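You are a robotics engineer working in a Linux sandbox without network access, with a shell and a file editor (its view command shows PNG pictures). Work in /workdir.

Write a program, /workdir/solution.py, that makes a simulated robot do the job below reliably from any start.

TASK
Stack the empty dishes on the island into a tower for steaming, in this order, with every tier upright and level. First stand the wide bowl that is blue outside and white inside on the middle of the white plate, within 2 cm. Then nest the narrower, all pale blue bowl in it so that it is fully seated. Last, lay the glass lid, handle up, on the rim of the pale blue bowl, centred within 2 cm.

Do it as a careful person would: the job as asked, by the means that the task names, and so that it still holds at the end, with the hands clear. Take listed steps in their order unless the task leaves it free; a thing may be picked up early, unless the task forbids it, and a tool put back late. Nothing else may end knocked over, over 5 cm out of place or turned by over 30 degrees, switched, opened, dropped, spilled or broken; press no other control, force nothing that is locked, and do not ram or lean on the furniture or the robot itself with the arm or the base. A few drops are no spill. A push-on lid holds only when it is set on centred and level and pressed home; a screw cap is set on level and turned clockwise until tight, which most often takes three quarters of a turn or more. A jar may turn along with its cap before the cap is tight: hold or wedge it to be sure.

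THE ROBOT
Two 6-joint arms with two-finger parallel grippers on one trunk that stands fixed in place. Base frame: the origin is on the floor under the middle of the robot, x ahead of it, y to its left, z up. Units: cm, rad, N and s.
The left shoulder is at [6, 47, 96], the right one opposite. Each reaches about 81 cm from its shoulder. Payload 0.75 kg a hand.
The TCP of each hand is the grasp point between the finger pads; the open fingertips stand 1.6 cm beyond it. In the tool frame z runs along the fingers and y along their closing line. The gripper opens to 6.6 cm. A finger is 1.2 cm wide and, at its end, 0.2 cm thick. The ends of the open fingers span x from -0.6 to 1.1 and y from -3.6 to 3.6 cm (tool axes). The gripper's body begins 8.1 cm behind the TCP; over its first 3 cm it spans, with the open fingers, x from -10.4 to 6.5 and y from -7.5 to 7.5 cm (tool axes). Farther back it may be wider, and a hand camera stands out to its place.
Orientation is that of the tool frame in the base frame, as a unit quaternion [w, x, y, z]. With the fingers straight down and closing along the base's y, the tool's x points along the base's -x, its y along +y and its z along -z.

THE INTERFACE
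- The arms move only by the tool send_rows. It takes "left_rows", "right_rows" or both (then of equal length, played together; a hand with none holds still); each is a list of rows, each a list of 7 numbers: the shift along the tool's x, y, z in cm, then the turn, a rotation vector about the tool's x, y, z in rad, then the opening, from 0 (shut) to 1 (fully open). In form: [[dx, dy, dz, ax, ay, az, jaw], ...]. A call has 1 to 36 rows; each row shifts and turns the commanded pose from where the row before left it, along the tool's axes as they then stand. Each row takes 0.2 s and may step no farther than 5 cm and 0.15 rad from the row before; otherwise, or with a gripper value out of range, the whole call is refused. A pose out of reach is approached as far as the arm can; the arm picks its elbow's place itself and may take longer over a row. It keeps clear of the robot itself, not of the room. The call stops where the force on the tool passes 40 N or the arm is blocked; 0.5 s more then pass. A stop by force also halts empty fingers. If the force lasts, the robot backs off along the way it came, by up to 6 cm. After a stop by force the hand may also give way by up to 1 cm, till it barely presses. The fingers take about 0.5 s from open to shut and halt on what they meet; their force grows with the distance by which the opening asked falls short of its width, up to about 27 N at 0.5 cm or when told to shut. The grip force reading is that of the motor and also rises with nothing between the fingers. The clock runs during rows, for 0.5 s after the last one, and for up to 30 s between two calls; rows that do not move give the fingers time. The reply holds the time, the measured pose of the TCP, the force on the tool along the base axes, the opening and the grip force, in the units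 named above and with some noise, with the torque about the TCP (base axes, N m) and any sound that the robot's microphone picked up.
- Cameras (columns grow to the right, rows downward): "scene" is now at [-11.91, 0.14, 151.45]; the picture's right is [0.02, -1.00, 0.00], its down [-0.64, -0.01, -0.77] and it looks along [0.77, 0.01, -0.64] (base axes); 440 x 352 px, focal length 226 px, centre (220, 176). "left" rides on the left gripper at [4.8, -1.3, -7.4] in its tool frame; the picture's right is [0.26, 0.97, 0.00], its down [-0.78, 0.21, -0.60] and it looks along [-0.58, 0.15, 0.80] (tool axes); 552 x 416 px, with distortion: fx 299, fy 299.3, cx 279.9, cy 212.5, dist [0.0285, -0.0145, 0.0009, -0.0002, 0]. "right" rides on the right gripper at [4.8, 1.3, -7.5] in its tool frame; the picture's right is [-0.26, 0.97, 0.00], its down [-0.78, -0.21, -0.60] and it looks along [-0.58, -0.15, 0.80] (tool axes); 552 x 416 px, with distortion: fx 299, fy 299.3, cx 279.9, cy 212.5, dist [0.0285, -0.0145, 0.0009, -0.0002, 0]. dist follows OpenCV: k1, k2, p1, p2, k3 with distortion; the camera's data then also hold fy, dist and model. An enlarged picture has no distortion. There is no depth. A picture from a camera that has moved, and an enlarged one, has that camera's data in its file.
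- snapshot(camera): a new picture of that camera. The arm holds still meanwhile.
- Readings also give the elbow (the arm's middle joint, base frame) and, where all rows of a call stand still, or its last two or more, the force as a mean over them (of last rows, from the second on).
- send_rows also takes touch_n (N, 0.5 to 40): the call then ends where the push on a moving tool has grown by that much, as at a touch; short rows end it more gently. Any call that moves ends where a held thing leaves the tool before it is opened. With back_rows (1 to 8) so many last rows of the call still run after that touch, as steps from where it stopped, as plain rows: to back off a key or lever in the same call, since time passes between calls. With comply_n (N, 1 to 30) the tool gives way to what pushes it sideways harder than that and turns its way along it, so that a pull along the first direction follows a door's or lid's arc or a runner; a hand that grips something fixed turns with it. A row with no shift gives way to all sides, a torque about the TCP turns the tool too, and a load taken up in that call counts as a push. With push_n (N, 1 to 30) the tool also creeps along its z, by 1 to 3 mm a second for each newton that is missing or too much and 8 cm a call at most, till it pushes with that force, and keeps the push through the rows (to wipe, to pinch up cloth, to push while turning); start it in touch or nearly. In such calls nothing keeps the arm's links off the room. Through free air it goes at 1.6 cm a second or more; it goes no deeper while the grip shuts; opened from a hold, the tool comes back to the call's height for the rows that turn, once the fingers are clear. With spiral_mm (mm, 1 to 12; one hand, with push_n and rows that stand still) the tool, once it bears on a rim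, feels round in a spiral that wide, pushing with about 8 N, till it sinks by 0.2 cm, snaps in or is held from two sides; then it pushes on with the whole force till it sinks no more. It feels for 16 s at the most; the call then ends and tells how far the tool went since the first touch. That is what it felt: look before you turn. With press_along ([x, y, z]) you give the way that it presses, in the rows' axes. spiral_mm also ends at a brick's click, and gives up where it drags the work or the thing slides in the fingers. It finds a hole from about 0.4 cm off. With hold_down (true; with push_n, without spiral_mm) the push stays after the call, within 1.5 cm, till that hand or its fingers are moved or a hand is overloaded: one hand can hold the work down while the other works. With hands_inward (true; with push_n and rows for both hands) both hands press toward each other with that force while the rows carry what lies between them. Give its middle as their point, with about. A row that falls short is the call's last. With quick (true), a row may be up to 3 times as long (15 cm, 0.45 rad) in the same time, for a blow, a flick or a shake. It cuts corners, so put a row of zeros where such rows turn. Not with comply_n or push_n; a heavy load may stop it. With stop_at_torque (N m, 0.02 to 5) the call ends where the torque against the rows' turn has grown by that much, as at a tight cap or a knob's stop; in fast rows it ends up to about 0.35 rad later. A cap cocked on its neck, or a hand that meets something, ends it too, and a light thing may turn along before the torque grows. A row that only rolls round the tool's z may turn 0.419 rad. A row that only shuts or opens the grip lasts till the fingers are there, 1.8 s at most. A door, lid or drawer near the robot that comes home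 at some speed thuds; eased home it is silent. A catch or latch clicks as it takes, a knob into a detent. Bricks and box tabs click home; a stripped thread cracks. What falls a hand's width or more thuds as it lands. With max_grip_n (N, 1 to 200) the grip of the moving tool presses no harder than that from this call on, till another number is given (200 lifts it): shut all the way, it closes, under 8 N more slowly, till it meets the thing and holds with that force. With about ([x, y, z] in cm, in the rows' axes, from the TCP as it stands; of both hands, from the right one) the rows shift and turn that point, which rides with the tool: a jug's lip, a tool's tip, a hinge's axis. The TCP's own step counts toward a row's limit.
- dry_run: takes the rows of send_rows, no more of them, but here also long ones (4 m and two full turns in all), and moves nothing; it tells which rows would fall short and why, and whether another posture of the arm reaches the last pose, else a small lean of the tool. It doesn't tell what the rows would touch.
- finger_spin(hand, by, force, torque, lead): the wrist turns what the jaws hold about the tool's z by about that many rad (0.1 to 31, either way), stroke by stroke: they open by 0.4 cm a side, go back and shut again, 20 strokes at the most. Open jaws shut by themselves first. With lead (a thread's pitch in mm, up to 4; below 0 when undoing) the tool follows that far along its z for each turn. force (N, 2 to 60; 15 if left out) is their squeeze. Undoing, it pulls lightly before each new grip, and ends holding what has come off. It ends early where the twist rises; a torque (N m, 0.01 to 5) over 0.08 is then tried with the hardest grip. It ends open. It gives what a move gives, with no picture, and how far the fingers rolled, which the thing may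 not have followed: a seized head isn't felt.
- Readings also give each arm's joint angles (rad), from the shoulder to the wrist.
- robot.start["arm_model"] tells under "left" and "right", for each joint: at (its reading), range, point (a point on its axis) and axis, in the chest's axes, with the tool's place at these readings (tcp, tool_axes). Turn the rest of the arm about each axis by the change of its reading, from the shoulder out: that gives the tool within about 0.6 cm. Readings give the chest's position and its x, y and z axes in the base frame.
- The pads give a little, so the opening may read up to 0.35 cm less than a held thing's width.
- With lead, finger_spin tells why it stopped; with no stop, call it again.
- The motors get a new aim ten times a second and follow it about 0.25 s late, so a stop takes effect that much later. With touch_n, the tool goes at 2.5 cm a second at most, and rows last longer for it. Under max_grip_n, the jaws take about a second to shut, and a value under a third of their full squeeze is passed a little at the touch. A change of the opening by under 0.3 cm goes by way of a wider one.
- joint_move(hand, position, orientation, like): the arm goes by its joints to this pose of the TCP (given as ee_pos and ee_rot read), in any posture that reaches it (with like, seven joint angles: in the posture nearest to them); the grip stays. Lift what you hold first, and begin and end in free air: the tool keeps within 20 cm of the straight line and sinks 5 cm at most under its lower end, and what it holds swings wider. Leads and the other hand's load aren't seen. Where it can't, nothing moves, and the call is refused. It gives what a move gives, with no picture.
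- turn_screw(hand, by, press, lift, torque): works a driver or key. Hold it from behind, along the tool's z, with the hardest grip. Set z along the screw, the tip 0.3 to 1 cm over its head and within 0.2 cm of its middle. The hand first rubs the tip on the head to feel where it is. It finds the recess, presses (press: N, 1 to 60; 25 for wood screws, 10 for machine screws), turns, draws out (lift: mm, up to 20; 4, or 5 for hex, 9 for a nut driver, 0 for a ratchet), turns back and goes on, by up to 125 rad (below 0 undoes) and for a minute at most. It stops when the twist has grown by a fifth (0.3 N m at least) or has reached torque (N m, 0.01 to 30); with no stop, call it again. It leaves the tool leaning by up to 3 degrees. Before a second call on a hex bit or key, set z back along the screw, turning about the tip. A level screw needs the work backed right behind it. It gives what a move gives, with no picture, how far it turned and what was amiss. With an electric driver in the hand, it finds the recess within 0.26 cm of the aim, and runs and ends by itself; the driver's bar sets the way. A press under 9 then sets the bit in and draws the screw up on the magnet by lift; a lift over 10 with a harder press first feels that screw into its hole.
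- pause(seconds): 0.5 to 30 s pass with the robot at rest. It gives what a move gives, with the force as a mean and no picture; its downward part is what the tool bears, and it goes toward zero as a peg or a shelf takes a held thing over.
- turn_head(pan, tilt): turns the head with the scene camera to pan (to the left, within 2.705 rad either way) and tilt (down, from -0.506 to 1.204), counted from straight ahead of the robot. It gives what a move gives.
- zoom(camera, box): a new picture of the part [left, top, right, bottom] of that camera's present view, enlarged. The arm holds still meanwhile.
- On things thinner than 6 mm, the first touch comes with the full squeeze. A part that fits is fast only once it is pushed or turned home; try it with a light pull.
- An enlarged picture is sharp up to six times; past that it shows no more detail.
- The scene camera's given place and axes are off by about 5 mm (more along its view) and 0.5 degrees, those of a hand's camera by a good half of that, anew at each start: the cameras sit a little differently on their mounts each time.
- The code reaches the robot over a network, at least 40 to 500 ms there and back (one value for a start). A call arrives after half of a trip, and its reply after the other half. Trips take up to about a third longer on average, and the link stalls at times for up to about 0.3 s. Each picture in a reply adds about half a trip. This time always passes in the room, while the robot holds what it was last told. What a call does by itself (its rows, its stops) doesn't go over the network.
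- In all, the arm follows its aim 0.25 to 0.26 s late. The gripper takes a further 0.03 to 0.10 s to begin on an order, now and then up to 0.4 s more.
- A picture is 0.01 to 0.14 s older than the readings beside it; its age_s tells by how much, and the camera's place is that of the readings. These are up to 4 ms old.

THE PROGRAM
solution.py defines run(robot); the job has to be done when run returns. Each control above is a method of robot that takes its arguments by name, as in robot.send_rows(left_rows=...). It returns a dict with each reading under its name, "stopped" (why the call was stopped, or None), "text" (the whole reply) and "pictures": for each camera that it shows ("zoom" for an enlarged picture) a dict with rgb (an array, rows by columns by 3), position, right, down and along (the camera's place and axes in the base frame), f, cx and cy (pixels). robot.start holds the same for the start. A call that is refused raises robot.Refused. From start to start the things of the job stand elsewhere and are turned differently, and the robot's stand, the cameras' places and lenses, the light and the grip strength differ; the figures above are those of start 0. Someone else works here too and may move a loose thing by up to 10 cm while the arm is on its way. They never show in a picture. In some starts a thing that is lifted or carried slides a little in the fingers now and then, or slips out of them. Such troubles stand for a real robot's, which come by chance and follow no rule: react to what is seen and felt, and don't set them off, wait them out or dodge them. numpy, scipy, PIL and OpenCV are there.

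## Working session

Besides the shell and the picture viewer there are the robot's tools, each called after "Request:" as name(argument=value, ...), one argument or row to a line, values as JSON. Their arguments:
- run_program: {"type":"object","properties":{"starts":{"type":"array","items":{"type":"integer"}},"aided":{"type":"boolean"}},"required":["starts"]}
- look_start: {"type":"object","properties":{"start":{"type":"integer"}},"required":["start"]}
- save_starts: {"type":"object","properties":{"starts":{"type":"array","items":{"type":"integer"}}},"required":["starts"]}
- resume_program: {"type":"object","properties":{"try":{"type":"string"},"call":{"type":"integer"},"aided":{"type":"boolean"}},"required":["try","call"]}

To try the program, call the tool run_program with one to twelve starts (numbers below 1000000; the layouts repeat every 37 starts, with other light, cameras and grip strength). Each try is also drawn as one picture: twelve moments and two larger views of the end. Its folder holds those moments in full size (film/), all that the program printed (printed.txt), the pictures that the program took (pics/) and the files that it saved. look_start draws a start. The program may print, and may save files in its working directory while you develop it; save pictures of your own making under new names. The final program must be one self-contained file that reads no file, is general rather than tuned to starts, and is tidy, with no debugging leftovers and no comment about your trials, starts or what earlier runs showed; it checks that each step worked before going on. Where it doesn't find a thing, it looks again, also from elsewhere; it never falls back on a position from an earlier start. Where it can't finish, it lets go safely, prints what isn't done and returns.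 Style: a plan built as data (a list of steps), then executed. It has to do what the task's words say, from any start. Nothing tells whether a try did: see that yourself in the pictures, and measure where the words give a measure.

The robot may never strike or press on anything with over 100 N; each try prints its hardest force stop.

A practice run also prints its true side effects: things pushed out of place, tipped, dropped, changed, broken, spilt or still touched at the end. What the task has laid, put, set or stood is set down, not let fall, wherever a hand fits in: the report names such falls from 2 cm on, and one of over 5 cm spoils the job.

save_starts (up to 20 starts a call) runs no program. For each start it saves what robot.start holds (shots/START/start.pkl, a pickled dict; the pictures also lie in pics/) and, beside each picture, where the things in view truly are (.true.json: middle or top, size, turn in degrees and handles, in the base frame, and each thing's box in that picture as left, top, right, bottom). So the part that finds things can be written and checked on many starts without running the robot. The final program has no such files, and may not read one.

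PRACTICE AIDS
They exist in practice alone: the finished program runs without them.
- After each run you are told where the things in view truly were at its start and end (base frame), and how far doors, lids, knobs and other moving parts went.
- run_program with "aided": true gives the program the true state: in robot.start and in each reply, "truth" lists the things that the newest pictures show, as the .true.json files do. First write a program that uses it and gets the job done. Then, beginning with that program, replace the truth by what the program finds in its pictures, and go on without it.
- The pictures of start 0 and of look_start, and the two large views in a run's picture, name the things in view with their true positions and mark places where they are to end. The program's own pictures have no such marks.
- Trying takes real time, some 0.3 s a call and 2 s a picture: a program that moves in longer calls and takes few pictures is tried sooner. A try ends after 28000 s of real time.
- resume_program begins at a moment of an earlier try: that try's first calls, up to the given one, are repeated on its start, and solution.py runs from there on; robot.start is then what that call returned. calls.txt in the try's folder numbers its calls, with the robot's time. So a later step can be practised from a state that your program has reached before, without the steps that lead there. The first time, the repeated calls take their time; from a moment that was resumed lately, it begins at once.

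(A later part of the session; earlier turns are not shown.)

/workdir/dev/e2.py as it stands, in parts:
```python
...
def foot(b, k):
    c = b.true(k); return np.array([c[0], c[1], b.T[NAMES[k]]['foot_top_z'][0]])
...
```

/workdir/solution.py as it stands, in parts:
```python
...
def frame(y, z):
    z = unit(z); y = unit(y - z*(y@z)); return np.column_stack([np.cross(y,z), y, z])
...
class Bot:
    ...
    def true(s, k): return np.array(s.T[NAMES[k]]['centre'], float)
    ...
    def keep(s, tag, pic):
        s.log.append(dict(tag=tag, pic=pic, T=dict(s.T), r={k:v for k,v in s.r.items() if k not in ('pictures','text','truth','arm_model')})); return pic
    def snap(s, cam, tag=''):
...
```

```bash
cd /workdir
cd dev; cat > p1_geom.py <<'EOF'
"""Stacks plate, wide bowl, pale bowl and glass lid into a steaming tower.

Lengths are in cm and angles in rad, in the robot's base frame unless a name says otherwise.
"""
from dataclasses import dataclass

import cv2
import numpy as np
from scipy.spatial.transform import Rotation

UP = np.array([0.0, 0.0, 1.0])
COUNTER_Z = 91.4


# ---------------------------------------------------------------------------- geometry

def unit(v):
    return v / np.linalg.norm(v, axis=-1, keepdims=True)


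def flat(v):
    return v * np.array([1.0, 1.0, 0.0])


def gap(a, b):
    """Horizontal distance."""
    return np.linalg.norm(flat(a - b), axis=-1)


def heading(azimuth, elevation=0.0):
    azimuth, elevation = np.broadcast_arrays(azimuth, elevation)
    return np.stack([np.cos(azimuth) * np.cos(elevation), np.sin(azimuth) * np.cos(elevation), np.sin(elevation)], -1)


def turn(vector):
    return Rotation.from_rotvec(vector).as_matrix()


def turn_vector(matrix):
    return Rotation.from_matrix(matrix).as_rotvec()


def axes_from(y, z):
    return np.stack([np.cross(y, z), y, z], -1)


def wrapped(angle):
    return (angle + np.pi) % (2 * np.pi) - np.pi


@dataclass
class Pose:
    """Place and axes of a hand's TCP or of the middle of a dish's foot. Either may be a batch."""
    p: np.ndarray
    R: np.ndarray

    def __matmul__(self, other):
        return Pose(self.p + (self.R @ other.p[..., None])[..., 0], self.R @ other.R)

    def inverse(self):
        return Pose(-self.R.T @ self.p, self.R.T)

    def shifted(self, by):
        return Pose(self.p + by, self.R)

    def points(self, local):
        return self.p[..., None, :] + local @ np.swapaxes(self.R, -1, -2)

    def toward(self, other, shares):
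        """The poses at the given shares of the straight way to another pose."""
        shares = np.asarray(shares)[:, None]
        return Pose(self.p + shares * (other.p - self.p), turn(shares * turn_vector(other.R @ self.R.T)) @ self.R)

    def levelled(self):
        """The same pose with its z turned upright the shortest way."""
        about = np.cross(self.R[:, 2], UP)
        return Pose(self.p, turn(about / np.sinc(self.tilt / np.pi)) @ self.R)

    @property
    def tilt(self):
        return np.arccos(np.clip(self.R[2, 2], -1, 1))


def upright(foot, yaw=0.0):
    return Pose(np.asarray(foot, float), turn(np.multiply.outer(yaw, UP)))

EOF
cat > p2_dishes.py <<'EOF'

# ---------------------------------------------------------------------------- the dishes

@dataclass(frozen=True)
class Dish:
    name: str
    bulk: tuple                # (radius, height) of the cylinders that hold it
    seat: float = 0.0          # height at which the next tier's foot rests in or on it
    pinch: tuple = ()          # (radius, height) of the TCP when it is gripped
    flare: float = 0.0         # slant of the gripped wall
    width: tuple = ()          # range of the opening while it is held
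    loose: float = 6.6         # opening that lets it go

    @property
    def radius(self):
        return self.bulk[0][0]

    @property
    def height(self):
        return self.bulk[-1][1]


PLATE = Dish("white plate", bulk=((10.0, 2.0),), seat=0.6)
WIDE = Dish("wide blue and white bowl", bulk=((7.5, 6.8),), seat=0.8,
            pinch=(6.7, 5.4), flare=0.35, width=(0.35, 2.0), loose=3.2)
PALE = Dish("pale blue bowl", bulk=((6.0, 8.3),), seat=8.35,
            pinch=(5.5, 7.4), flare=0.26, width=(0.2, 1.5), loose=2.0)
LID = Dish("glass lid", bulk=((9.0, 1.5), (6.0, 3.0), (2.0, 5.8)), pinch=(0.0, 5.1), width=(1.5, 4.6))
DISHES = (PLATE, WIDE, PALE, LID)

EOF
cat > p3_arm.py <<'EOF'

# ---------------------------------------------------------------------------- the arms

FULL_OPENING = 6.6
PLAY = np.radians([0.15, 1.0, 0.42, 0.24, 0.3, 0.2])    # how far each joint trails its command


def hand_balls(opening):
    """The gripper as balls (x, y, z, radius) in the tool frame."""
    balls = [(0, 0, -12.5, 3.8), (0, 0, -16, 3.8), (0, 0, -20, 4.0), (-7.8, 0, -10.8, 3.2), (-4.5, 0, -12.5, 2.2),
             (5.3, 0, -8.2, 2.0)]
    for side in (-1, 1):
        balls += [(0, side * 2.2, -10, 3.0), (0, side * 5.6, -9.8, 2.4)]
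        balls += [(0.2, side * (opening / 2 + 0.75 * r), z, r)
                  for z, r in ((1.0, 0.6), (0.0, 0.7), (-1.3, 1.0), (-3.0, 1.4), (-5.0, 1.9), (-7.0, 2.2))]
    return np.array(balls, float)


class Arm:
    """One arm: its kinematics, and moves that make up for the play in its joints."""

    def __init__(self, robot, side):
        self.robot, self.side = robot, side
        self.reading = robot.start
        model = robot.start["arm_model"][side]
        shoulder, elbow, wrist = (np.array(model["point"][i]) for i in (1, 3, 5))
        self.shoulder = shoulder + robot.start["chest position"]
        self.upper, self.fore = np.linalg.norm(elbow - shoulder), np.linalg.norm(wrist - elbow)
        self.hand = np.linalg.norm(model["tcp"] - wrist)
        self.opening = FULL_OPENING
        self.lead = np.zeros(6)
        self.home = self.forward(np.array([0.15 * np.sign(self.shoulder[1]), 1.75, -1.35, 0.0, 1.6, 0.0]))

    @property
    def pose(self):
        w, x, y, z = self.reading[self.side + "_ee_rot"]
        return Pose(np.array(self.reading[self.side + "_ee_pos"], float), Rotation.from_quat([x, y, z, w]).as_matrix())

    @property
    def width(self):
        return self.reading[self.side + "_width"]

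    def forward(self, q):
        """TCP pose for joints (azimuth, upper arm's elevation, elbow bend, roll, pitch, roll)."""
        fore = heading(q[..., 0], q[..., 1] + q[..., 2])
        R = axes_from(heading(q[..., 0] + np.pi / 2), fore) @ Rotation.from_euler("ZYZ", q[..., 3:]).as_matrix()
        elbow = self.shoulder + self.upper * heading(q[..., 0], q[..., 1])
        return Pose(elbow + self.fore * fore + self.hand * R[..., 2], R)

    def joints(self, pose):
        """The elbow-up joints for a TCP pose; one out of reach gives a straight arm."""
        w = pose.p - self.hand * pose.R[..., 2] - self.shoulder
        azimuth = np.arctan2(w[..., 1], w[..., 0])
        cos_bend = ((w ** 2).sum(-1) - self.upper ** 2 - self.fore ** 2) / (2 * self.upper * self.fore)
        bend = -np.arccos(np.clip(cos_bend, -1, 1))
        rise = (np.arctan2(w[..., 2], np.hypot(w[..., 0], w[..., 1]))
                - np.arctan2(self.fore * np.sin(bend), self.upper + self.fore * np.cos(bend)))
        W = np.swapaxes(axes_from(heading(azimuth + np.pi / 2), heading(azimuth, rise + bend)), -1, -2) @ pose.R
        return np.stack([azimuth, rise, bend, np.arctan2(W[..., 1, 2], W[..., 0, 2]),
                         np.arccos(np.clip(W[..., 2, 2], -1, 1)), np.arctan2(W[..., 2, 1], -W[..., 2, 0])], -1)

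    def strain(self, pose):
        """How awkward a TCP pose is; infinite where the arm cannot take it."""
        _, rise, bend, roll, pitch, spin = np.moveaxis(np.abs(self.joints(pose)), -1, 0)
        fits = (bend > 0.2) & (bend < 2.6) & (rise < 2.6) & (roll < 2.2) & (pitch > 0.15) & (pitch < 2.12) & (spin < 2.8)
        cost = 6 * np.maximum(0.6 - bend, 0) ** 2 + 2 * np.maximum(0.45 - pitch, 0) + 0.1 * roll + 0.05 * spin
        return np.where(fits, cost, np.inf)

    def balls(self, pose, opening):
        """Middles and radii of the balls that make up the gripper and the forearm."""
        hand = hand_balls(opening)
        q = self.joints(pose)
        fore = heading(q[..., 0], q[..., 1] + q[..., 2])[..., None, :]
        wrist = (pose.p - self.hand * pose.R[..., 2])[..., None, :]
        forearm = wrist - np.arange(4.0, self.fore, 4.0)[:, None] * fore
        return (np.concatenate([pose.points(hand[:, :3]), forearm], -2),
                np.concatenate([hand[:, 3], np.full(forearm.shape[-2], 3.6)]))

    def send(self, rows):
        """Plays rows of shift and turn; False if the robot stopped them."""
        rows = [[*map(float, row), self.opening / FULL_OPENING] for row in rows]
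        for first in range(0, len(rows), 36):
            self.reading = self.robot.send_rows(**{self.side + "_rows": rows[first:first + 36]})
            if self.reading["stopped"]:
                self.lead = np.zeros(6)
                return False
        return True

    def follow(self, path, pressing=False):
        """Runs through joint positions, each joint commanded ahead by its play in the way it goes."""
        now = self.joints(self.pose)
        aims, lead, last = [now + self.lead], self.lead, now
        for q in path:
            lead = np.clip(lead + 10 * (q - last), -PLAY, PLAY)
            aims.append(q + lead)
            last = q
        poses = self.forward(np.array(aims))
        rows = []
        for i in range(len(path)):
            a, b = Pose(poses.p[i], poses.R[i]), Pose(poses.p[i + 1], poses.R[i + 1])
            step = a.inverse() @ b
            count = int(max(np.linalg.norm(step.p) / 4.5, np.linalg.norm(turn_vector(step.R)) / 0.14)) + 1
            rows += [np.r_[step.p, turn_vector(step.R)] / count] * count
        if not self.send(rows):
            return False
        self.lead = aims[-1] - self.joints(self.pose)
        if not pressing:
            self.lead = np.clip(self.lead, -PLAY, PLAY)
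        return True

    def line(self, goal, step=1.5, pressing=False):
        """Moves the TCP straight to a pose."""
        start = self.pose
        count = int(max(np.linalg.norm(goal.p - start.p), 30 * np.linalg.norm(turn_vector(goal.R @ start.R.T))) / step) + 1
        return self.follow(self.joints(start.toward(goal, np.arange(1, count + 1) / count)), pressing)

    def reach(self, goal, step=1.5, within=0.2):
        """Moves straight to a pose and corrects what is missing."""
        for _ in range(4):
            if not self.line(goal, step):
                return False
            if np.linalg.norm(self.pose.p - goal.p) < within:
                break
        return np.linalg.norm(self.pose.p - goal.p) < 1.5

    def swing(self, goal):
        """Moves the empty hand to a pose by its joints."""
        start, end = self.joints(self.pose), self.joints(goal)
        count = int(np.abs((end - start) * [1.3, 1, 1, 0.6, 0.8, 0.6]).max() / 0.06) + 1
        return self.follow(np.linspace(start, end, count + 1)[1:])

    def open_to(self, opening):
        self.opening = opening
        return self.send(np.zeros((3, 6)))

EOF
cat > p4_plan.py <<'EOF'

# ---------------------------------------------------------------------------- choosing grips

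APPROACH_OPENING = 5.4
YAWS = np.radians(np.arange(0, 360, 10.0))


def grip_pose(dish, lean, flip):
    """TCP pose in the dish's frame: on the rim's wall or the knob, leaning about the closing line."""
    radius, height = dish.pinch
    outward = heading(0.0, -dish.flare)
    downward = heading(0.0, -dish.flare - np.pi / 2)
    fingers = np.cos(lean) * downward + np.sin(lean) * np.array([0.0, 1.0, 0.0])
    return Pose(np.array([radius, 0.0, height]), axes_from(flip * outward, fingers))


def backed_off(dish, pose):
    """The TCP pose drawn back from a grip until the fingertips are above the dish."""
    steep = -pose.R[..., 2:, 2]
    if dish is LID:
        return pose.shifted(-5.0 * pose.R[..., 2] + (2.5 - 2.5 * steep) * UP)
    return pose.shifted(-(1.6 + (4.6 - steep) / steep) * pose.R[..., 2])


def clearance(middles, radii, others):
    """Least distance of balls from the counter and from the dishes that stand in `others`."""
    room = middles[..., 2] - COUNTER_Z
    for dish, pose in others.items():
        for radius, height in dish.bulk:
            beside, above = gap(middles, pose.p) - radius, middles[..., 2] - pose.p[2] - height
            room = np.minimum(room, np.hypot(np.maximum(beside, 0), np.maximum(above, 0)))
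    return (room - radii).min(-1)


def hidden(points, eye, middles, radii):
    """Which points the balls hide from an eye."""
    rays = points - eye
    lengths = np.linalg.norm(rays, axis=-1)
    along = (middles - eye) @ np.swapaxes(rays / lengths[..., None], -1, -2)
    beside = ((middles - eye) ** 2).sum(-1)[..., None] - along ** 2
    return ((beside < radii[:, None] ** 2) & (along > 0) & (along < lengths[..., None, :] + radii[:, None])).any(-2)


def station_cost(arm, dish, grip, foot, lift, others, eye, sight):
    """For each of YAWS, the cost of gripping a dish that stands at `foot` and raising it by `lift`."""
    pose = upright(foot, YAWS) @ grip
    cost = sum(arm.strain(p) for p in (pose, pose.shifted(lift * UP), backed_off(dish, pose))) / 3
    middles, radii = arm.balls(pose, FULL_OPENING if dish is LID else APPROACH_OPENING)
    body = radii > 1.2
    room = clearance(middles[..., body, :], radii[body], others)
    rim = foot + dish.radius * heading(YAWS) + dish.bulk[0][1] * UP
    covered = hidden(rim, eye, middles, radii).mean(-1)
    return np.where(room > 0.7, cost + 0.3 * np.maximum(3.0 - room, 0) + sight * covered, np.inf)


def carry_height(dish, start, end, others):
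    """Height of the foot at which a dish passes over all that stands along its way."""
    way = np.linspace(start, end, 30)
    tops = [pose.p[2] + height for other, pose in others.items() for radius, height in other.bulk
            if gap(way, pose.p).min() < radius + dish.radius + 2.0]
    return max(tops + [start[2], end[2]]) + 2.5


@dataclass
class Carry:
    """A way to take a dish from one place to another with one arm."""
    cost: float
    arm: Arm
    grip: Pose
    start: Pose
    end: Pose
    height: float


def plan_carry(arms, dish, start, end, others, eye):
    """The easiest Carry between two places of the foot, or None."""
    height = carry_height(dish, start, end, others)
    leans = np.radians(np.arange(-65, 66, 5) if dish is LID else np.arange(-50, 51, 5))
    options = []
    for arm in arms:
        for lean in leans:
            for flip in (1,) if dish is LID else (1, -1):
                grip = grip_pose(dish, lean, flip)
                taking = station_cost(arm, dish, grip, start, height - start[2], others, eye, 0.3)
                putting = station_cost(arm, dish, grip, end, height - end[2], others, eye, 2.0)
                total = (taking[:, None] + putting + 0.15 * np.abs(wrapped(YAWS[:, None] - YAWS))
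                         + (0.5 if dish is LID else 2.0) * lean ** 2)
                i, j = np.unravel_index(total.argmin(), total.shape)
                options.append(Carry(total[i, j], arm, grip, upright(start, YAWS[i]), upright(end, YAWS[j]), height))
    for carry in sorted(options, key=lambda c: c.cost):
        a, b = (pose.shifted((height - pose.p[2]) * UP) @ carry.grip for pose in (carry.start, carry.end))
        if np.isfinite(carry.cost + carry.arm.strain(a.toward(b, np.linspace(0, 1, 12))).sum()):
            return carry
    return None

EOF
cat > t_plan.py <<'EOF'
import json,pickle,time,types
exec(''.join(open(f).read() for f in ['p1_geom.py','p2_dishes.py','p3_arm.py','p4_plan.py']))
np.set_printoptions(precision=1,suppress=True)
N={PLATE:'side plate',WIDE:'cereal bowl',PALE:'pale blue serving bowl',LID:'saucepan lid'}
for s in range(37):
    T={}
    for c in ['scene','left','right']:
        for t in json.load(open(f'../shots/{s}/pics/000_{c}.true.json'))['things']: T[t['name']]=t
    rb=types.SimpleNamespace(start=pickle.load(open(f'../shots/{s}/start.pkl','rb')))
    arms=[Arm(rb,'left'),Arm(rb,'right')]
    W={d:upright([*T[n]['centre'][:2],COUNTER_Z]) for d,n in N.items()}
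    o=[];t0=time.time()
    for base,d in zip(DISHES,DISHES[1:]):
        end=W[base].p+base.seat*UP
        c=plan_carry(arms,d,W[d].p,end,{k:v for k,v in W.items() if k is not d},rb.start['pictures']['scene']['position'])
        if c: o.append('%s %.1f lean%3.0f yaw%4.0f%5.0f h%.0f'%(c.arm.side[0],c.cost,np.degrees(np.arcsin(c.grip.R[1,2])),np.degrees(turn_vector(c.start.R)[2]),np.degrees(turn_vector(c.end.R)[2]),c.height))
        else: o.append('NONE')
        W[d]=upright(end)
    print(s,' | '.join(o),'%.1f'%(time.time()-t0))
print(arms[0].home, arms[0].upper,arms[0].fore,arms[0].hand)
EOF
python3 t_plan.py
```

```text
0 NONE | NONE | NONE 0.5
1 l 1.8 lean-45 yaw  70   70 h97 | l 2.7 lean-50 yaw  70   80 h101 | NONE 0.4
2 l 0.6 lean-15 yaw  80   60 h96 | l 0.6 lean-15 yaw  90   90 h101 | r 1.0 lean-50 yaw 130  130 h104 0.4
3 l 0.8 lean-20 yaw  80   50 h96 | l 0.3 lean  0 yaw  80   80 h101 | r 2.1 lean-65 yaw 150  150 h104 0.4
4 r 0.3 lean  0 yaw -90  -90 h96 | l 0.4 lean  0 yaw  90   90 h101 | r 0.9 lean-40 yaw 130  130 h104 0.4
5 r 0.7 lean 20 yaw -80  -80 h96 | l 0.4 lean -5 yaw  80   80 h101 | r 1.2 lean-50 yaw 150  150 h104 0.4
6 r 0.4 lean  5 yaw-100 -100 h96 | r 1.9 lean 40 yaw -60  -60 h101 | r 0.8 lean-40 yaw 100  120 h104 0.4
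7 r 0.3 lean  0 yaw -90  -90 h96 | l 0.4 lean  0 yaw  90   90 h101 | r 0.8 lean-40 yaw 150  160 h104 0.4
8 l 0.4 lean -5 yaw 100  100 h96 | l 0.9 lean-25 yaw  90   90 h101 | NONE 0.4
9 l 0.8 lean-20 yaw  80   70 h96 | l 0.7 lean-15 yaw  90   90 h101 | r 1.3 lean-50 yaw 140  130 h104 0.4
10 l 0.7 lean-10 yaw  90   80 h96 | l 0.9 lean-20 yaw  90   90 h101 | r 1.3 lean-55 yaw 130  130 h104 0.4
11 l 1.6 lean-40 yaw  60   40 h96 | l 0.8 lean-20 yaw  90   90 h101 | r 2.2 lean-65 yaw 150  140 h104 0.4
12 r 0.3 lean  5 yaw -80  -80 h96 | l 1.6 lean-35 yaw  70   70 h101 | r 0.7 lean-35 yaw 140  160 h104 0.4
13 l 0.7 lean-20 yaw  80   70 h96 | l 0.9 lean-25 yaw  80   80 h101 | r 2.1 lean-65 yaw 140  140 h104 0.4
14 l 0.2 lean  0 yaw  70   70 h96 | l 0.3 lean  0 yaw  80   80 h101 | l 1.2 lean-55 yaw  40   20 h104 0.4
15 l 2.0 lean-45 yaw  60   30 h96 | l 0.7 lean  0 yaw 120  140 h101 | NONE 0.4
16 l 1.5 lean-30 yaw  70   50 h96 | l 1.0 lean-25 yaw  90   90 h101 | r 1.8 lean-60 yaw 140  140 h104 0.4
17 r 0.2 lean  0 yaw -70  -70 h96 | r 0.6 lean 10 yaw -90  -70 h101 | r 0.6 lean-30 yaw 100  150 h104 0.4
18 r 0.8 lean 25 yaw -80  -80 h96 | l 0.7 lean  5 yaw 120  140 h101 | r 1.2 lean-50 yaw 120  130 h104 0.4
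19 r 0.5 lean 15 yaw -90  -90 h96 | l 2.0 lean-40 yaw  70   70 h101 | r 1.0 lean-45 yaw 110  120 h104 0.4
20 r 0.3 lean  5 yaw -80  -80 h96 | r 2.1 lean 40 yaw -70  -70 h101 | r 0.8 lean-40 yaw 110  160 h104 0.4
21 l 2.2 lean-50 yaw  60   60 h96 | l 2.7 lean-50 yaw  60   70 h101 | NONE 0.4
22 r 0.3 lean  0 yaw -80  -80 h96 | r 1.9 lean 40 yaw -80  -70 h101 | r 0.5 lean-25 yaw 130  150 h104 0.4
23 l 0.5 lean-10 yaw  90  100 h97 | l 1.1 lean-30 yaw  90   90 h101 | l 1.8 lean-60 yaw  40   20 h104 0.4
24 l 0.5 lean-15 yaw  90  100 h96 | l 1.2 lean-30 yaw 100  100 h101 | NONE 0.4
25 r 0.4 lean  5 yaw -80  -80 h96 | l 1.5 lean-35 yaw  70   70 h101 | r 0.8 lean-40 yaw 150  160 h104 0.4
26 NONE | NONE | NONE 0.4
27 r 0.3 lean  0 yaw-100 -100 h96 | r 1.5 lean 35 yaw -70  -70 h101 | r 0.6 lean-35 yaw 130  150 h104 0.4
28 r 0.3 lean  0 yaw -80  -80 h96 | l 1.4 lean-30 yaw  70   70 h101 | r 0.6 lean-30 yaw 150  160 h104 0.4
29 l 0.6 lean-20 yaw  80   80 h96 | l 1.1 lean-25 yaw  90   90 h101 | r 2.2 lean-65 yaw 140  140 h104 0.4
30 l 0.4 lean-10 yaw  80   80 h96 | l 0.8 lean-20 yaw  90   90 h101 | NONE 0.4
31 r 0.7 lean 20 yaw -80  -80 h96 | l 0.6 lean-15 yaw  90   90 h101 | r 1.2 lean-50 yaw 140  130 h104 0.4
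32 l 0.3 lean -5 yaw  80   80 h96 | l 0.4 lean -5 yaw 100  100 h101 | NONE 0.4
33 r 0.3 lean 10 yaw -70  -70 h96 | l 1.8 lean-40 yaw  70   70 h101 | r 0.8 lean-35 yaw 120  150 h104 0.4
34 l 1.0 lean-20 yaw  90   70 h96 | l 1.0 lean-20 yaw  90   90 h101 | r 1.4 lean-55 yaw 130  130 h104 0.4
35 l 0.4 lean-10 yaw  90   90 h96 | l 0.6 lean  0 yaw 120  140 h101 | r 2.0 lean-60 yaw 140  140 h104 0.4
36 l 1.4 lean-30 yaw  80   70 h96 | l 1.6 lean-35 yaw  90   90 h101 | NONE 0.4
Pose(p=array([ 35.1,  51.4, 119.2]), R=array([[-0.9, -0.1,  0.4],
       [-0.1,  1. ,  0.1],
       [-0.4,  0. , -0.9]])) 30.58480341607577 29.99650813011408 19.980973449759652
```

```bash
cd /workdir/dev; sed -i 's/np.arange(-65, 66, 5) if dish is LID else np.arange(-50, 51, 5)/np.arange(-70, 71, 5) if dish is LID else np.arange(-60, 61, 5)/; s/start\[2\], end\[2\]\]) + 2.5/start[2], end[2]]) + 2.2/' p4_plan.py; python3 t_plan.py | grep NONE
cat > x5_aided.py <<'EOF'

import pickle, sys
np.set_printoptions(precision=2, suppress=True, linewidth=200)
TRUE = {PLATE:'side plate', WIDE:'cereal bowl', PALE:'pale blue serving bowl', LID:'saucepan lid'}
class Spy:
    def __init__(s, robot):
        s.robot=robot; s.start=robot.start; s.Refused=robot.Refused; s.T={}; s.log=[]; s.last=robot.start; s.n=0; s.tag=''; s.out=open('log.txt','w'); s.note(robot.start)
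    def note(s, r):
        for t in r.get('truth') or []:
            if 'centre' in t: s.T[t['name']] = t
        if 'left_ee_pos' in r: s.last = r
        if r.get('stopped'): s.say('STOP', r['stopped'])
        for cam, pic in r.get('pictures', {}).items():
            s.log.append(dict(tag=s.tag, cam=cam, n=s.n, pic=pic, T=dict(s.T), r={k:v for k,v in s.last.items() if k not in ('pictures','text','truth','arm_model')}))
        return r
    def say(s, *a): print(s.n, '%.0fs'%s.last['t'], *a, file=s.out, flush=True)
    def __getattr__(s, name):
        def call(**kw):
            s.n += 1
            return s.note(getattr(s.robot, name)(**kw))
        return call
    def foot(s, d):
        t = s.T[TRUE[d]]; return np.array(t['centre'], float) - d.height/2*UP
    def tilt(s, d): return s.T[TRUE[d]].get('tilt')
    def tell(s): return ' '.join(f"{TRUE[d][:4]}{s.foot(d)}t{s.tilt(d)}" for d in DISHES)
    def save(s):
        for e in s.log:
            e['pic'] = dict(e['pic']); e['pic']['rgb'] = cv2.imencode('.png', e['pic']['rgb'])[1]
        pickle.dump(s.log, open('log.pkl','wb'))
EOF
cat > x6_task.py <<'EOF'

def run(robot):
    spy = Spy(robot)
    try: job(spy)
    finally: spy.save()

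def job(b):
    arms = [Arm(b,'left'), Arm(b,'right')]
    for a in arms: a.swing(a.home)
    b.tag='scene'; scene = b.snapshot(camera='scene')['pictures']['scene']; eye = scene['position']
    def zoom(P, half, tag):
        d = P-eye; z = d@scene['along']; u = np.array([scene['cx']+scene['f']*d@scene['right']/z, scene['cy']+scene['f']*d@scene['down']/z])
        w = max(440/12, half*scene['f']/z); h = w*0.8; u = np.clip(u,[w,h],[440-w,352-h]); b.tag=tag
        b.zoom(camera='scene', box=[float(u[0]-w),float(u[1]-h),float(u[0]+w),float(u[1]+h)])
    def hand(a, tag):
        b.tag=tag; b.zoom(camera=a.side, box=[0,0,552,416])
    for y in (22,-22): zoom(np.array([50,y,95.]), 38, 'tile')
    for d in DISHES: zoom(b.foot(d)+d.height/2*UP, 14, 'rest_'+TRUE[d][:4])
    b.say('START', b.tell())
    front = min(b.foot(d)[0] for d in DISHES) - 1
    def others(d): return {k: upright(b.foot(k)) for k in DISHES if k is not d}
    def rel(a, d):
        return (a.pose.inverse() @ Pose(b.foot(d)+d.height/2*UP, np.eye(3))).p
    def transfer(d, c, base):
        a = c.arm; k = TRUE[d][:4]
        b.say('CARRY', k, a.side, 'cost %.1f lean %.0f'%(c.cost, np.degrees(np.arcsin(c.grip.R[1,2]))), c.start.p, c.end.p)
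        g = c.start @ c.grip; pre = backed_off(d, g)
        a.opening = FULL_OPENING if d is LID else APPROACH_OPENING
        high = pre.shifted(max(0, 110-pre.p[2])*UP)
        for i in range(30):
            if np.isfinite(a.strain(high)): break
            high = high.shifted(unit(flat(a.shoulder-high.p))*0.7)
        a.swing(high); a.reach(pre, 2)
        zoom(c.start.p+d.height/2*UP, 14, 'pre_'+k); hand(a, 'preh_'+k)
        if gap(b.foot(d), c.start.p) > .3:
            b.say('MOVED before grip', b.tell()); a.line(high); a.swing(a.home); return False
        a.reach(g, 1); hand(a, 'ath_'+k)
        if gap(b.foot(d), c.start.p) > 1:
            b.say('MOVED at grip', b.tell()); a.line(pre); a.line(high); a.swing(a.home); return False
        b.say(' at', a.pose.p-g.p, b.foot(d)-c.start.p)
        a.open_to(0); hand(a, 'shuth_'+k)
        nom = (c.grip.inverse() @ Pose(d.height/2*UP, np.eye(3))).p
        b.say(' shut', a.width, b.foot(d)-c.start.p, b.tilt(d), 'rel', rel(a,d)-nom)
        up = (c.height-c.start.p[2])*UP
        a.reach(g.shifted(up), 1, .5); hand(a, 'lifth_'+k)
        b.say(' lift', a.width, b.foot(d)-c.start.p-up, b.tilt(d), 'rel', rel(a,d)-nom)
        def lost():
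            if d.width[0] < a.width < d.width[1]: return False
            b.say('LOST', a.width, b.tell()); a.open_to(d.loose); a.line(a.pose.shifted(4*UP)); a.swing(a.home); zoom(b.foot(d), 16, 'lost_'+k); b.say('   ', b.tell()); return True
        if lost(): return False
        e = c.end @ c.grip
        a.reach(e.shifted((c.height-c.end.p[2])*UP), 1.5, .4)
        zoom(c.end.p+(c.height-c.end.p[2])*UP, 14, 'hover_'+k); hand(a, 'hoverh_'+k)
        b.say(' hover', a.width, b.foot(d)-c.end.p, b.tilt(d), 'rel', rel(a,d)-nom)
        if lost(): return False
        end = c.end.p if base is None else b.foot(base)+base.seat*UP
        if gap(end, c.end.p) > .3: b.say('BASE MOVED', b.tell())
        e = a.pose.shifted(end-b.foot(d))
        a.reach(e.shifted((c.height-c.end.p[2])*UP), 1.5, .4)
        a.reach(e.shifted(1.3*UP), 0.8)
        zoom(end+2*UP, 14, 'low_'+k); hand(a, 'lowh_'+k)
        b.say(' low', a.width, b.foot(d)-end, b.tilt(d), 'rel', rel(a,d)-nom)
        if lost(): return False
        e = a.pose.shifted(end-b.foot(d))
        a.line(e.shifted(-0.8*UP), 0.4, pressing=True)
        zoom(end+2*UP, 14, 'down_'+k)
        b.say(' down', a.width, a.pose.p-e.p, b.foot(d)-end, b.tilt(d), 'rel', rel(a,d)-nom, np.degrees(a.lead))
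        a.line(a.pose)
        a.open_to(d.loose)
        b.tag='x'; b.snapshot(camera='scene')
        b.say(' open', a.pose.p-e.p, b.foot(d)-end, b.tilt(d))
        p = a.pose
        out = -p.R[:,2] if d is LID else c.end.R @ heading(0., np.pi/2-d.flare)
        for dist in (1.5, 3.5): a.line(p.shifted(dist*out), 0.7)
        high = a.pose.shifted(4*UP-3*p.R[:,2])
        for i in range(30):
            if np.isfinite(a.strain(high)): break
            high = high.shifted(unit(flat(a.shoulder-high.p))*0.7)
        a.line(high); a.swing(a.home)
        zoom(end+d.height/2*UP, 14, 'end_'+k)
        b.say(' end', b.foot(d)-end, b.tilt(d), b.tell())
        return True
    for base, d in zip(DISHES, DISHES[1:]):
        for attempt in range(4):
            b.tag='x'; b.snapshot(camera='scene')
            end = b.foot(base)+base.seat*UP
            if gap(b.foot(d), end) < 1: break
            if b.tilt(d) > 15: b.say('TIPPED', b.tell()); return
            c = plan_carry(arms, d, b.foot(d), end, others(d), eye)
            if c: transfer(d, c, base); continue
            spots = [np.array([x,y,COUNTER_Z]) for x in np.arange(front, front+20, 2) for y in np.arange(-20,21,2.)]
            spots = [p for p in spots if all(gap(p,o.p) > k.radius+d.radius+2 for k,o in others(d).items())]
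            spots.sort(key=lambda p: max(gap(p,a.shoulder) for a in arms))
            for p in spots[:10]:
                c = plan_carry(arms, d, b.foot(d), p, others(d), eye); c2 = plan_carry(arms, d, p, end, others(d), eye)
                if c and c2: break
            else:
                b.say('NO PLAN', b.tell()); return
            transfer(d, c, None)
    b.say('DONE', b.tell())
EOF
cat p1_geom.py p2_dishes.py p3_arm.py p4_plan.py x5_aided.py x6_task.py > ../solution.py
```

```text
0 NONE | l 3.1 lean-55 yaw  60   70 h101 | NONE 0.7
1 l 1.8 lean-45 yaw  70   70 h97 | l 2.6 lean-45 yaw  70   90 h101 | NONE 0.5
8 l 0.4 lean -5 yaw 100  100 h96 | l 0.9 lean-25 yaw  90   90 h101 | NONE 0.5
15 l 2.0 lean-45 yaw  60   30 h96 | l 0.6 lean-10 yaw 100  100 h101 | NONE 0.5
21 l 2.2 lean-50 yaw  60   60 h96 | l 2.6 lean-50 yaw  60   70 h101 | NONE 0.4
24 l 0.5 lean-15 yaw  90  100 h96 | l 1.2 lean-30 yaw 100  100 h101 | NONE 0.4
26 r 3.0 lean 55 yaw -50  -80 h96 | l 3.3 lean-55 yaw  60   80 h101 | NONE 0.4
30 l 0.4 lean-10 yaw  80   80 h96 | l 0.7 lean-20 yaw  90   90 h101 | NONE 0.5
32 l 0.3 lean -5 yaw  80   80 h96 | l 0.4 lean -5 yaw 100  100 h101 | NONE 0.5
36 l 1.4 lean-30 yaw  80   70 h96 | l 1.5 lean-35 yaw  80   80 h101 | NONE 0.5
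```

Request:
run_program(
  starts=[0,1,2],
  aided=true,
)

```text
start 0: the program ran to its end; ended at 241 s after 203 calls; force stops 9, the hardest at 40 N; side effects: none; picture: runs/009_start0/film.png
truly, at the start (base frame, cm): cereal bowl middle [49.1, -24.3, 94.8], turned -117.0 degrees; side plate middle [65.5, 5.0, 92.4], turned -83.0 degrees; pale blue serving bowl middle [58.0, 23.3, 95.6], turned -90.0 degrees; spare bowl top [49.1, -24.3, 92.2], turned -117.0 degrees; saucepan lid middle [73.1, -17.1, 94.3], turned -179.0 degrees
truly, at the end (base frame, cm): cereal bowl middle [65.9, 4.5, 95.4], turned -111.0 degrees; side plate middle [65.7, 5.2, 92.4], turned -83.0 degrees; pale blue serving bowl middle [65.9, 4.4, 97.0], turned -83.0 degrees; spare bowl top [65.9, 4.5, 92.8], turned -111.0 degrees; saucepan lid middle [66.0, 4.4, 104.1], turned 173.0 degrees; vent key middle [48.1, -40.2, 92.0], slid to -0.0 (shut 0.0, open 0.2); skillet middle [58.3, -67.4, 100.5], turned 100.0 degrees; near burner grate middle [61.8, -67.1, 94.1], turned -90.0 degrees
truly, parts that move: vent key slides from 0 (shut) to 2 (open) mm: -0 at the start, -0 to -0 on the way, -0 at the end; island spoon drawer slides from 0 (shut) to 360 (open) mm: 0 at the start, 0 to 0 on the way, 0 at the end; downdraft vent slides from 0 (shut) to 200 (open) mm: -0 at the start, -0 to -0 on the way, -0 at the end; island utensil drawer slides from 0 (shut) to 360 (open) mm: 0 at the start, 0 to 0 on the way, 0 at the end

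start 1: the program ran to its end; ended at 240 s after 186 calls; force stops 17, the hardest at 40 N; side effects: side plate was pushed out of place; picture: runs/009_start1/film.png
truly, at the start (base frame, cm): cereal bowl middle [47.4, -14.6, 94.8], turned -172.0 degrees; side plate middle [66.9, 10.3, 92.4], turned 4.0 degrees; pale blue serving bowl middle [53.0, 28.6, 95.6], turned -90.0 degrees; spare bowl top [47.4, -14.6, 92.2], turned -172.0 degrees; saucepan lid middle [69.0, -11.4, 94.3], turned -90.0 degrees; vent key middle [43.1, -25.2, 92.0], slid to -0.0 (shut 0.0, open 0.2)
truly, at the end (base frame, cm): cereal bowl middle [73.8, 20.4, 95.4], turned -177.0 degrees; side plate middle [74.6, 20.4, 92.4], turned 3.0 degrees; pale blue serving bowl middle [73.8, 20.4, 97.0], turned -88.0 degrees; spare bowl top [73.8, 20.4, 92.8], turned -177.0 degrees; saucepan lid middle [73.8, 20.0, 104.1], turned -85.0 degrees; skillet middle [53.3, -52.4, 100.5], turned 100.0 degrees; near burner grate middle [56.8, -52.1, 94.1], turned -90.0 degrees
truly, parts that move: vent key slides from 0 (shut) to 2 (open) mm: -0 at the start, -0 to -0 on the way, -0 at the end; island spoon drawer slides from 0 (shut) to 360 (open) mm: 0 at the start, 0 to 0 on the way, 0 at the end; downdraft vent slides from 0 (shut) to 200 (open) mm: -0 at the start, -0 to -0 on the way, -0 at the end; island utensil drawer slides from 0 (shut) to 360 (open) mm: 0 at the start, 0 to 0 on the way, 0 at the end

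start 2: the program ran to its end; ended at 157 s after 125 calls; force stops 0; side effects: none; picture: runs/009_start2/film.png
truly, at the start (base frame, cm): cereal bowl middle [37.9, -13.0, 94.8], turned -90.0 degrees; side plate middle [48.9, 5.0, 92.4], turned -90.0 degrees; pale blue serving bowl middle [41.9, 25.0, 95.6], turned -90.0 degrees; spare bowl top [37.9, -13.0, 92.2], turned -90.0 degrees; saucepan lid middle [63.0, -19.4, 94.3], turned -155.0 degrees; vent key middle [38.1, -45.2, 92.0], slid to -0.0 (shut 0.0, open 0.2); near burner grate middle [51.8, -72.1, 94.1], turned -90.0 degrees; skillet middle [48.3, -72.4, 100.5], turned 100.0 degrees
truly, at the end (base frame, cm): cereal bowl middle [49.1, 4.9, 95.4], turned -91.0 degrees; side plate middle [48.9, 5.0, 92.4], turned -90.0 degrees; pale blue serving bowl middle [49.2, 4.8, 97.0], turned -86.0 degrees; spare bowl top [49.1, 4.9, 92.8], turned -91.0 degrees; saucepan lid middle [49.3, 4.7, 104.1], turned -156.0 degrees; near burner grate middle [51.8, -72.1, 94.1], turned -90.0 degrees; skillet middle [48.3, -72.4, 100.5], turned 100.0 degrees
truly, parts that move: vent key slides from 0 (shut) to 2 (open) mm: -0 at the start, -0 to -0 on the way, -0 at the end; island spoon drawer slides from 0 (shut) to 360 (open) mm: 0 at the start, 0 to 0 on the way, 0 at the end; downdraft vent slides from 0 (shut) to 200 (open) mm: -0 at the start, -0 to -0 on the way, -0 at the end; island utensil drawer slides from 0 (shut) to 360 (open) mm: 0 at the start, 0 to 0 on the way, 0 at the end
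```

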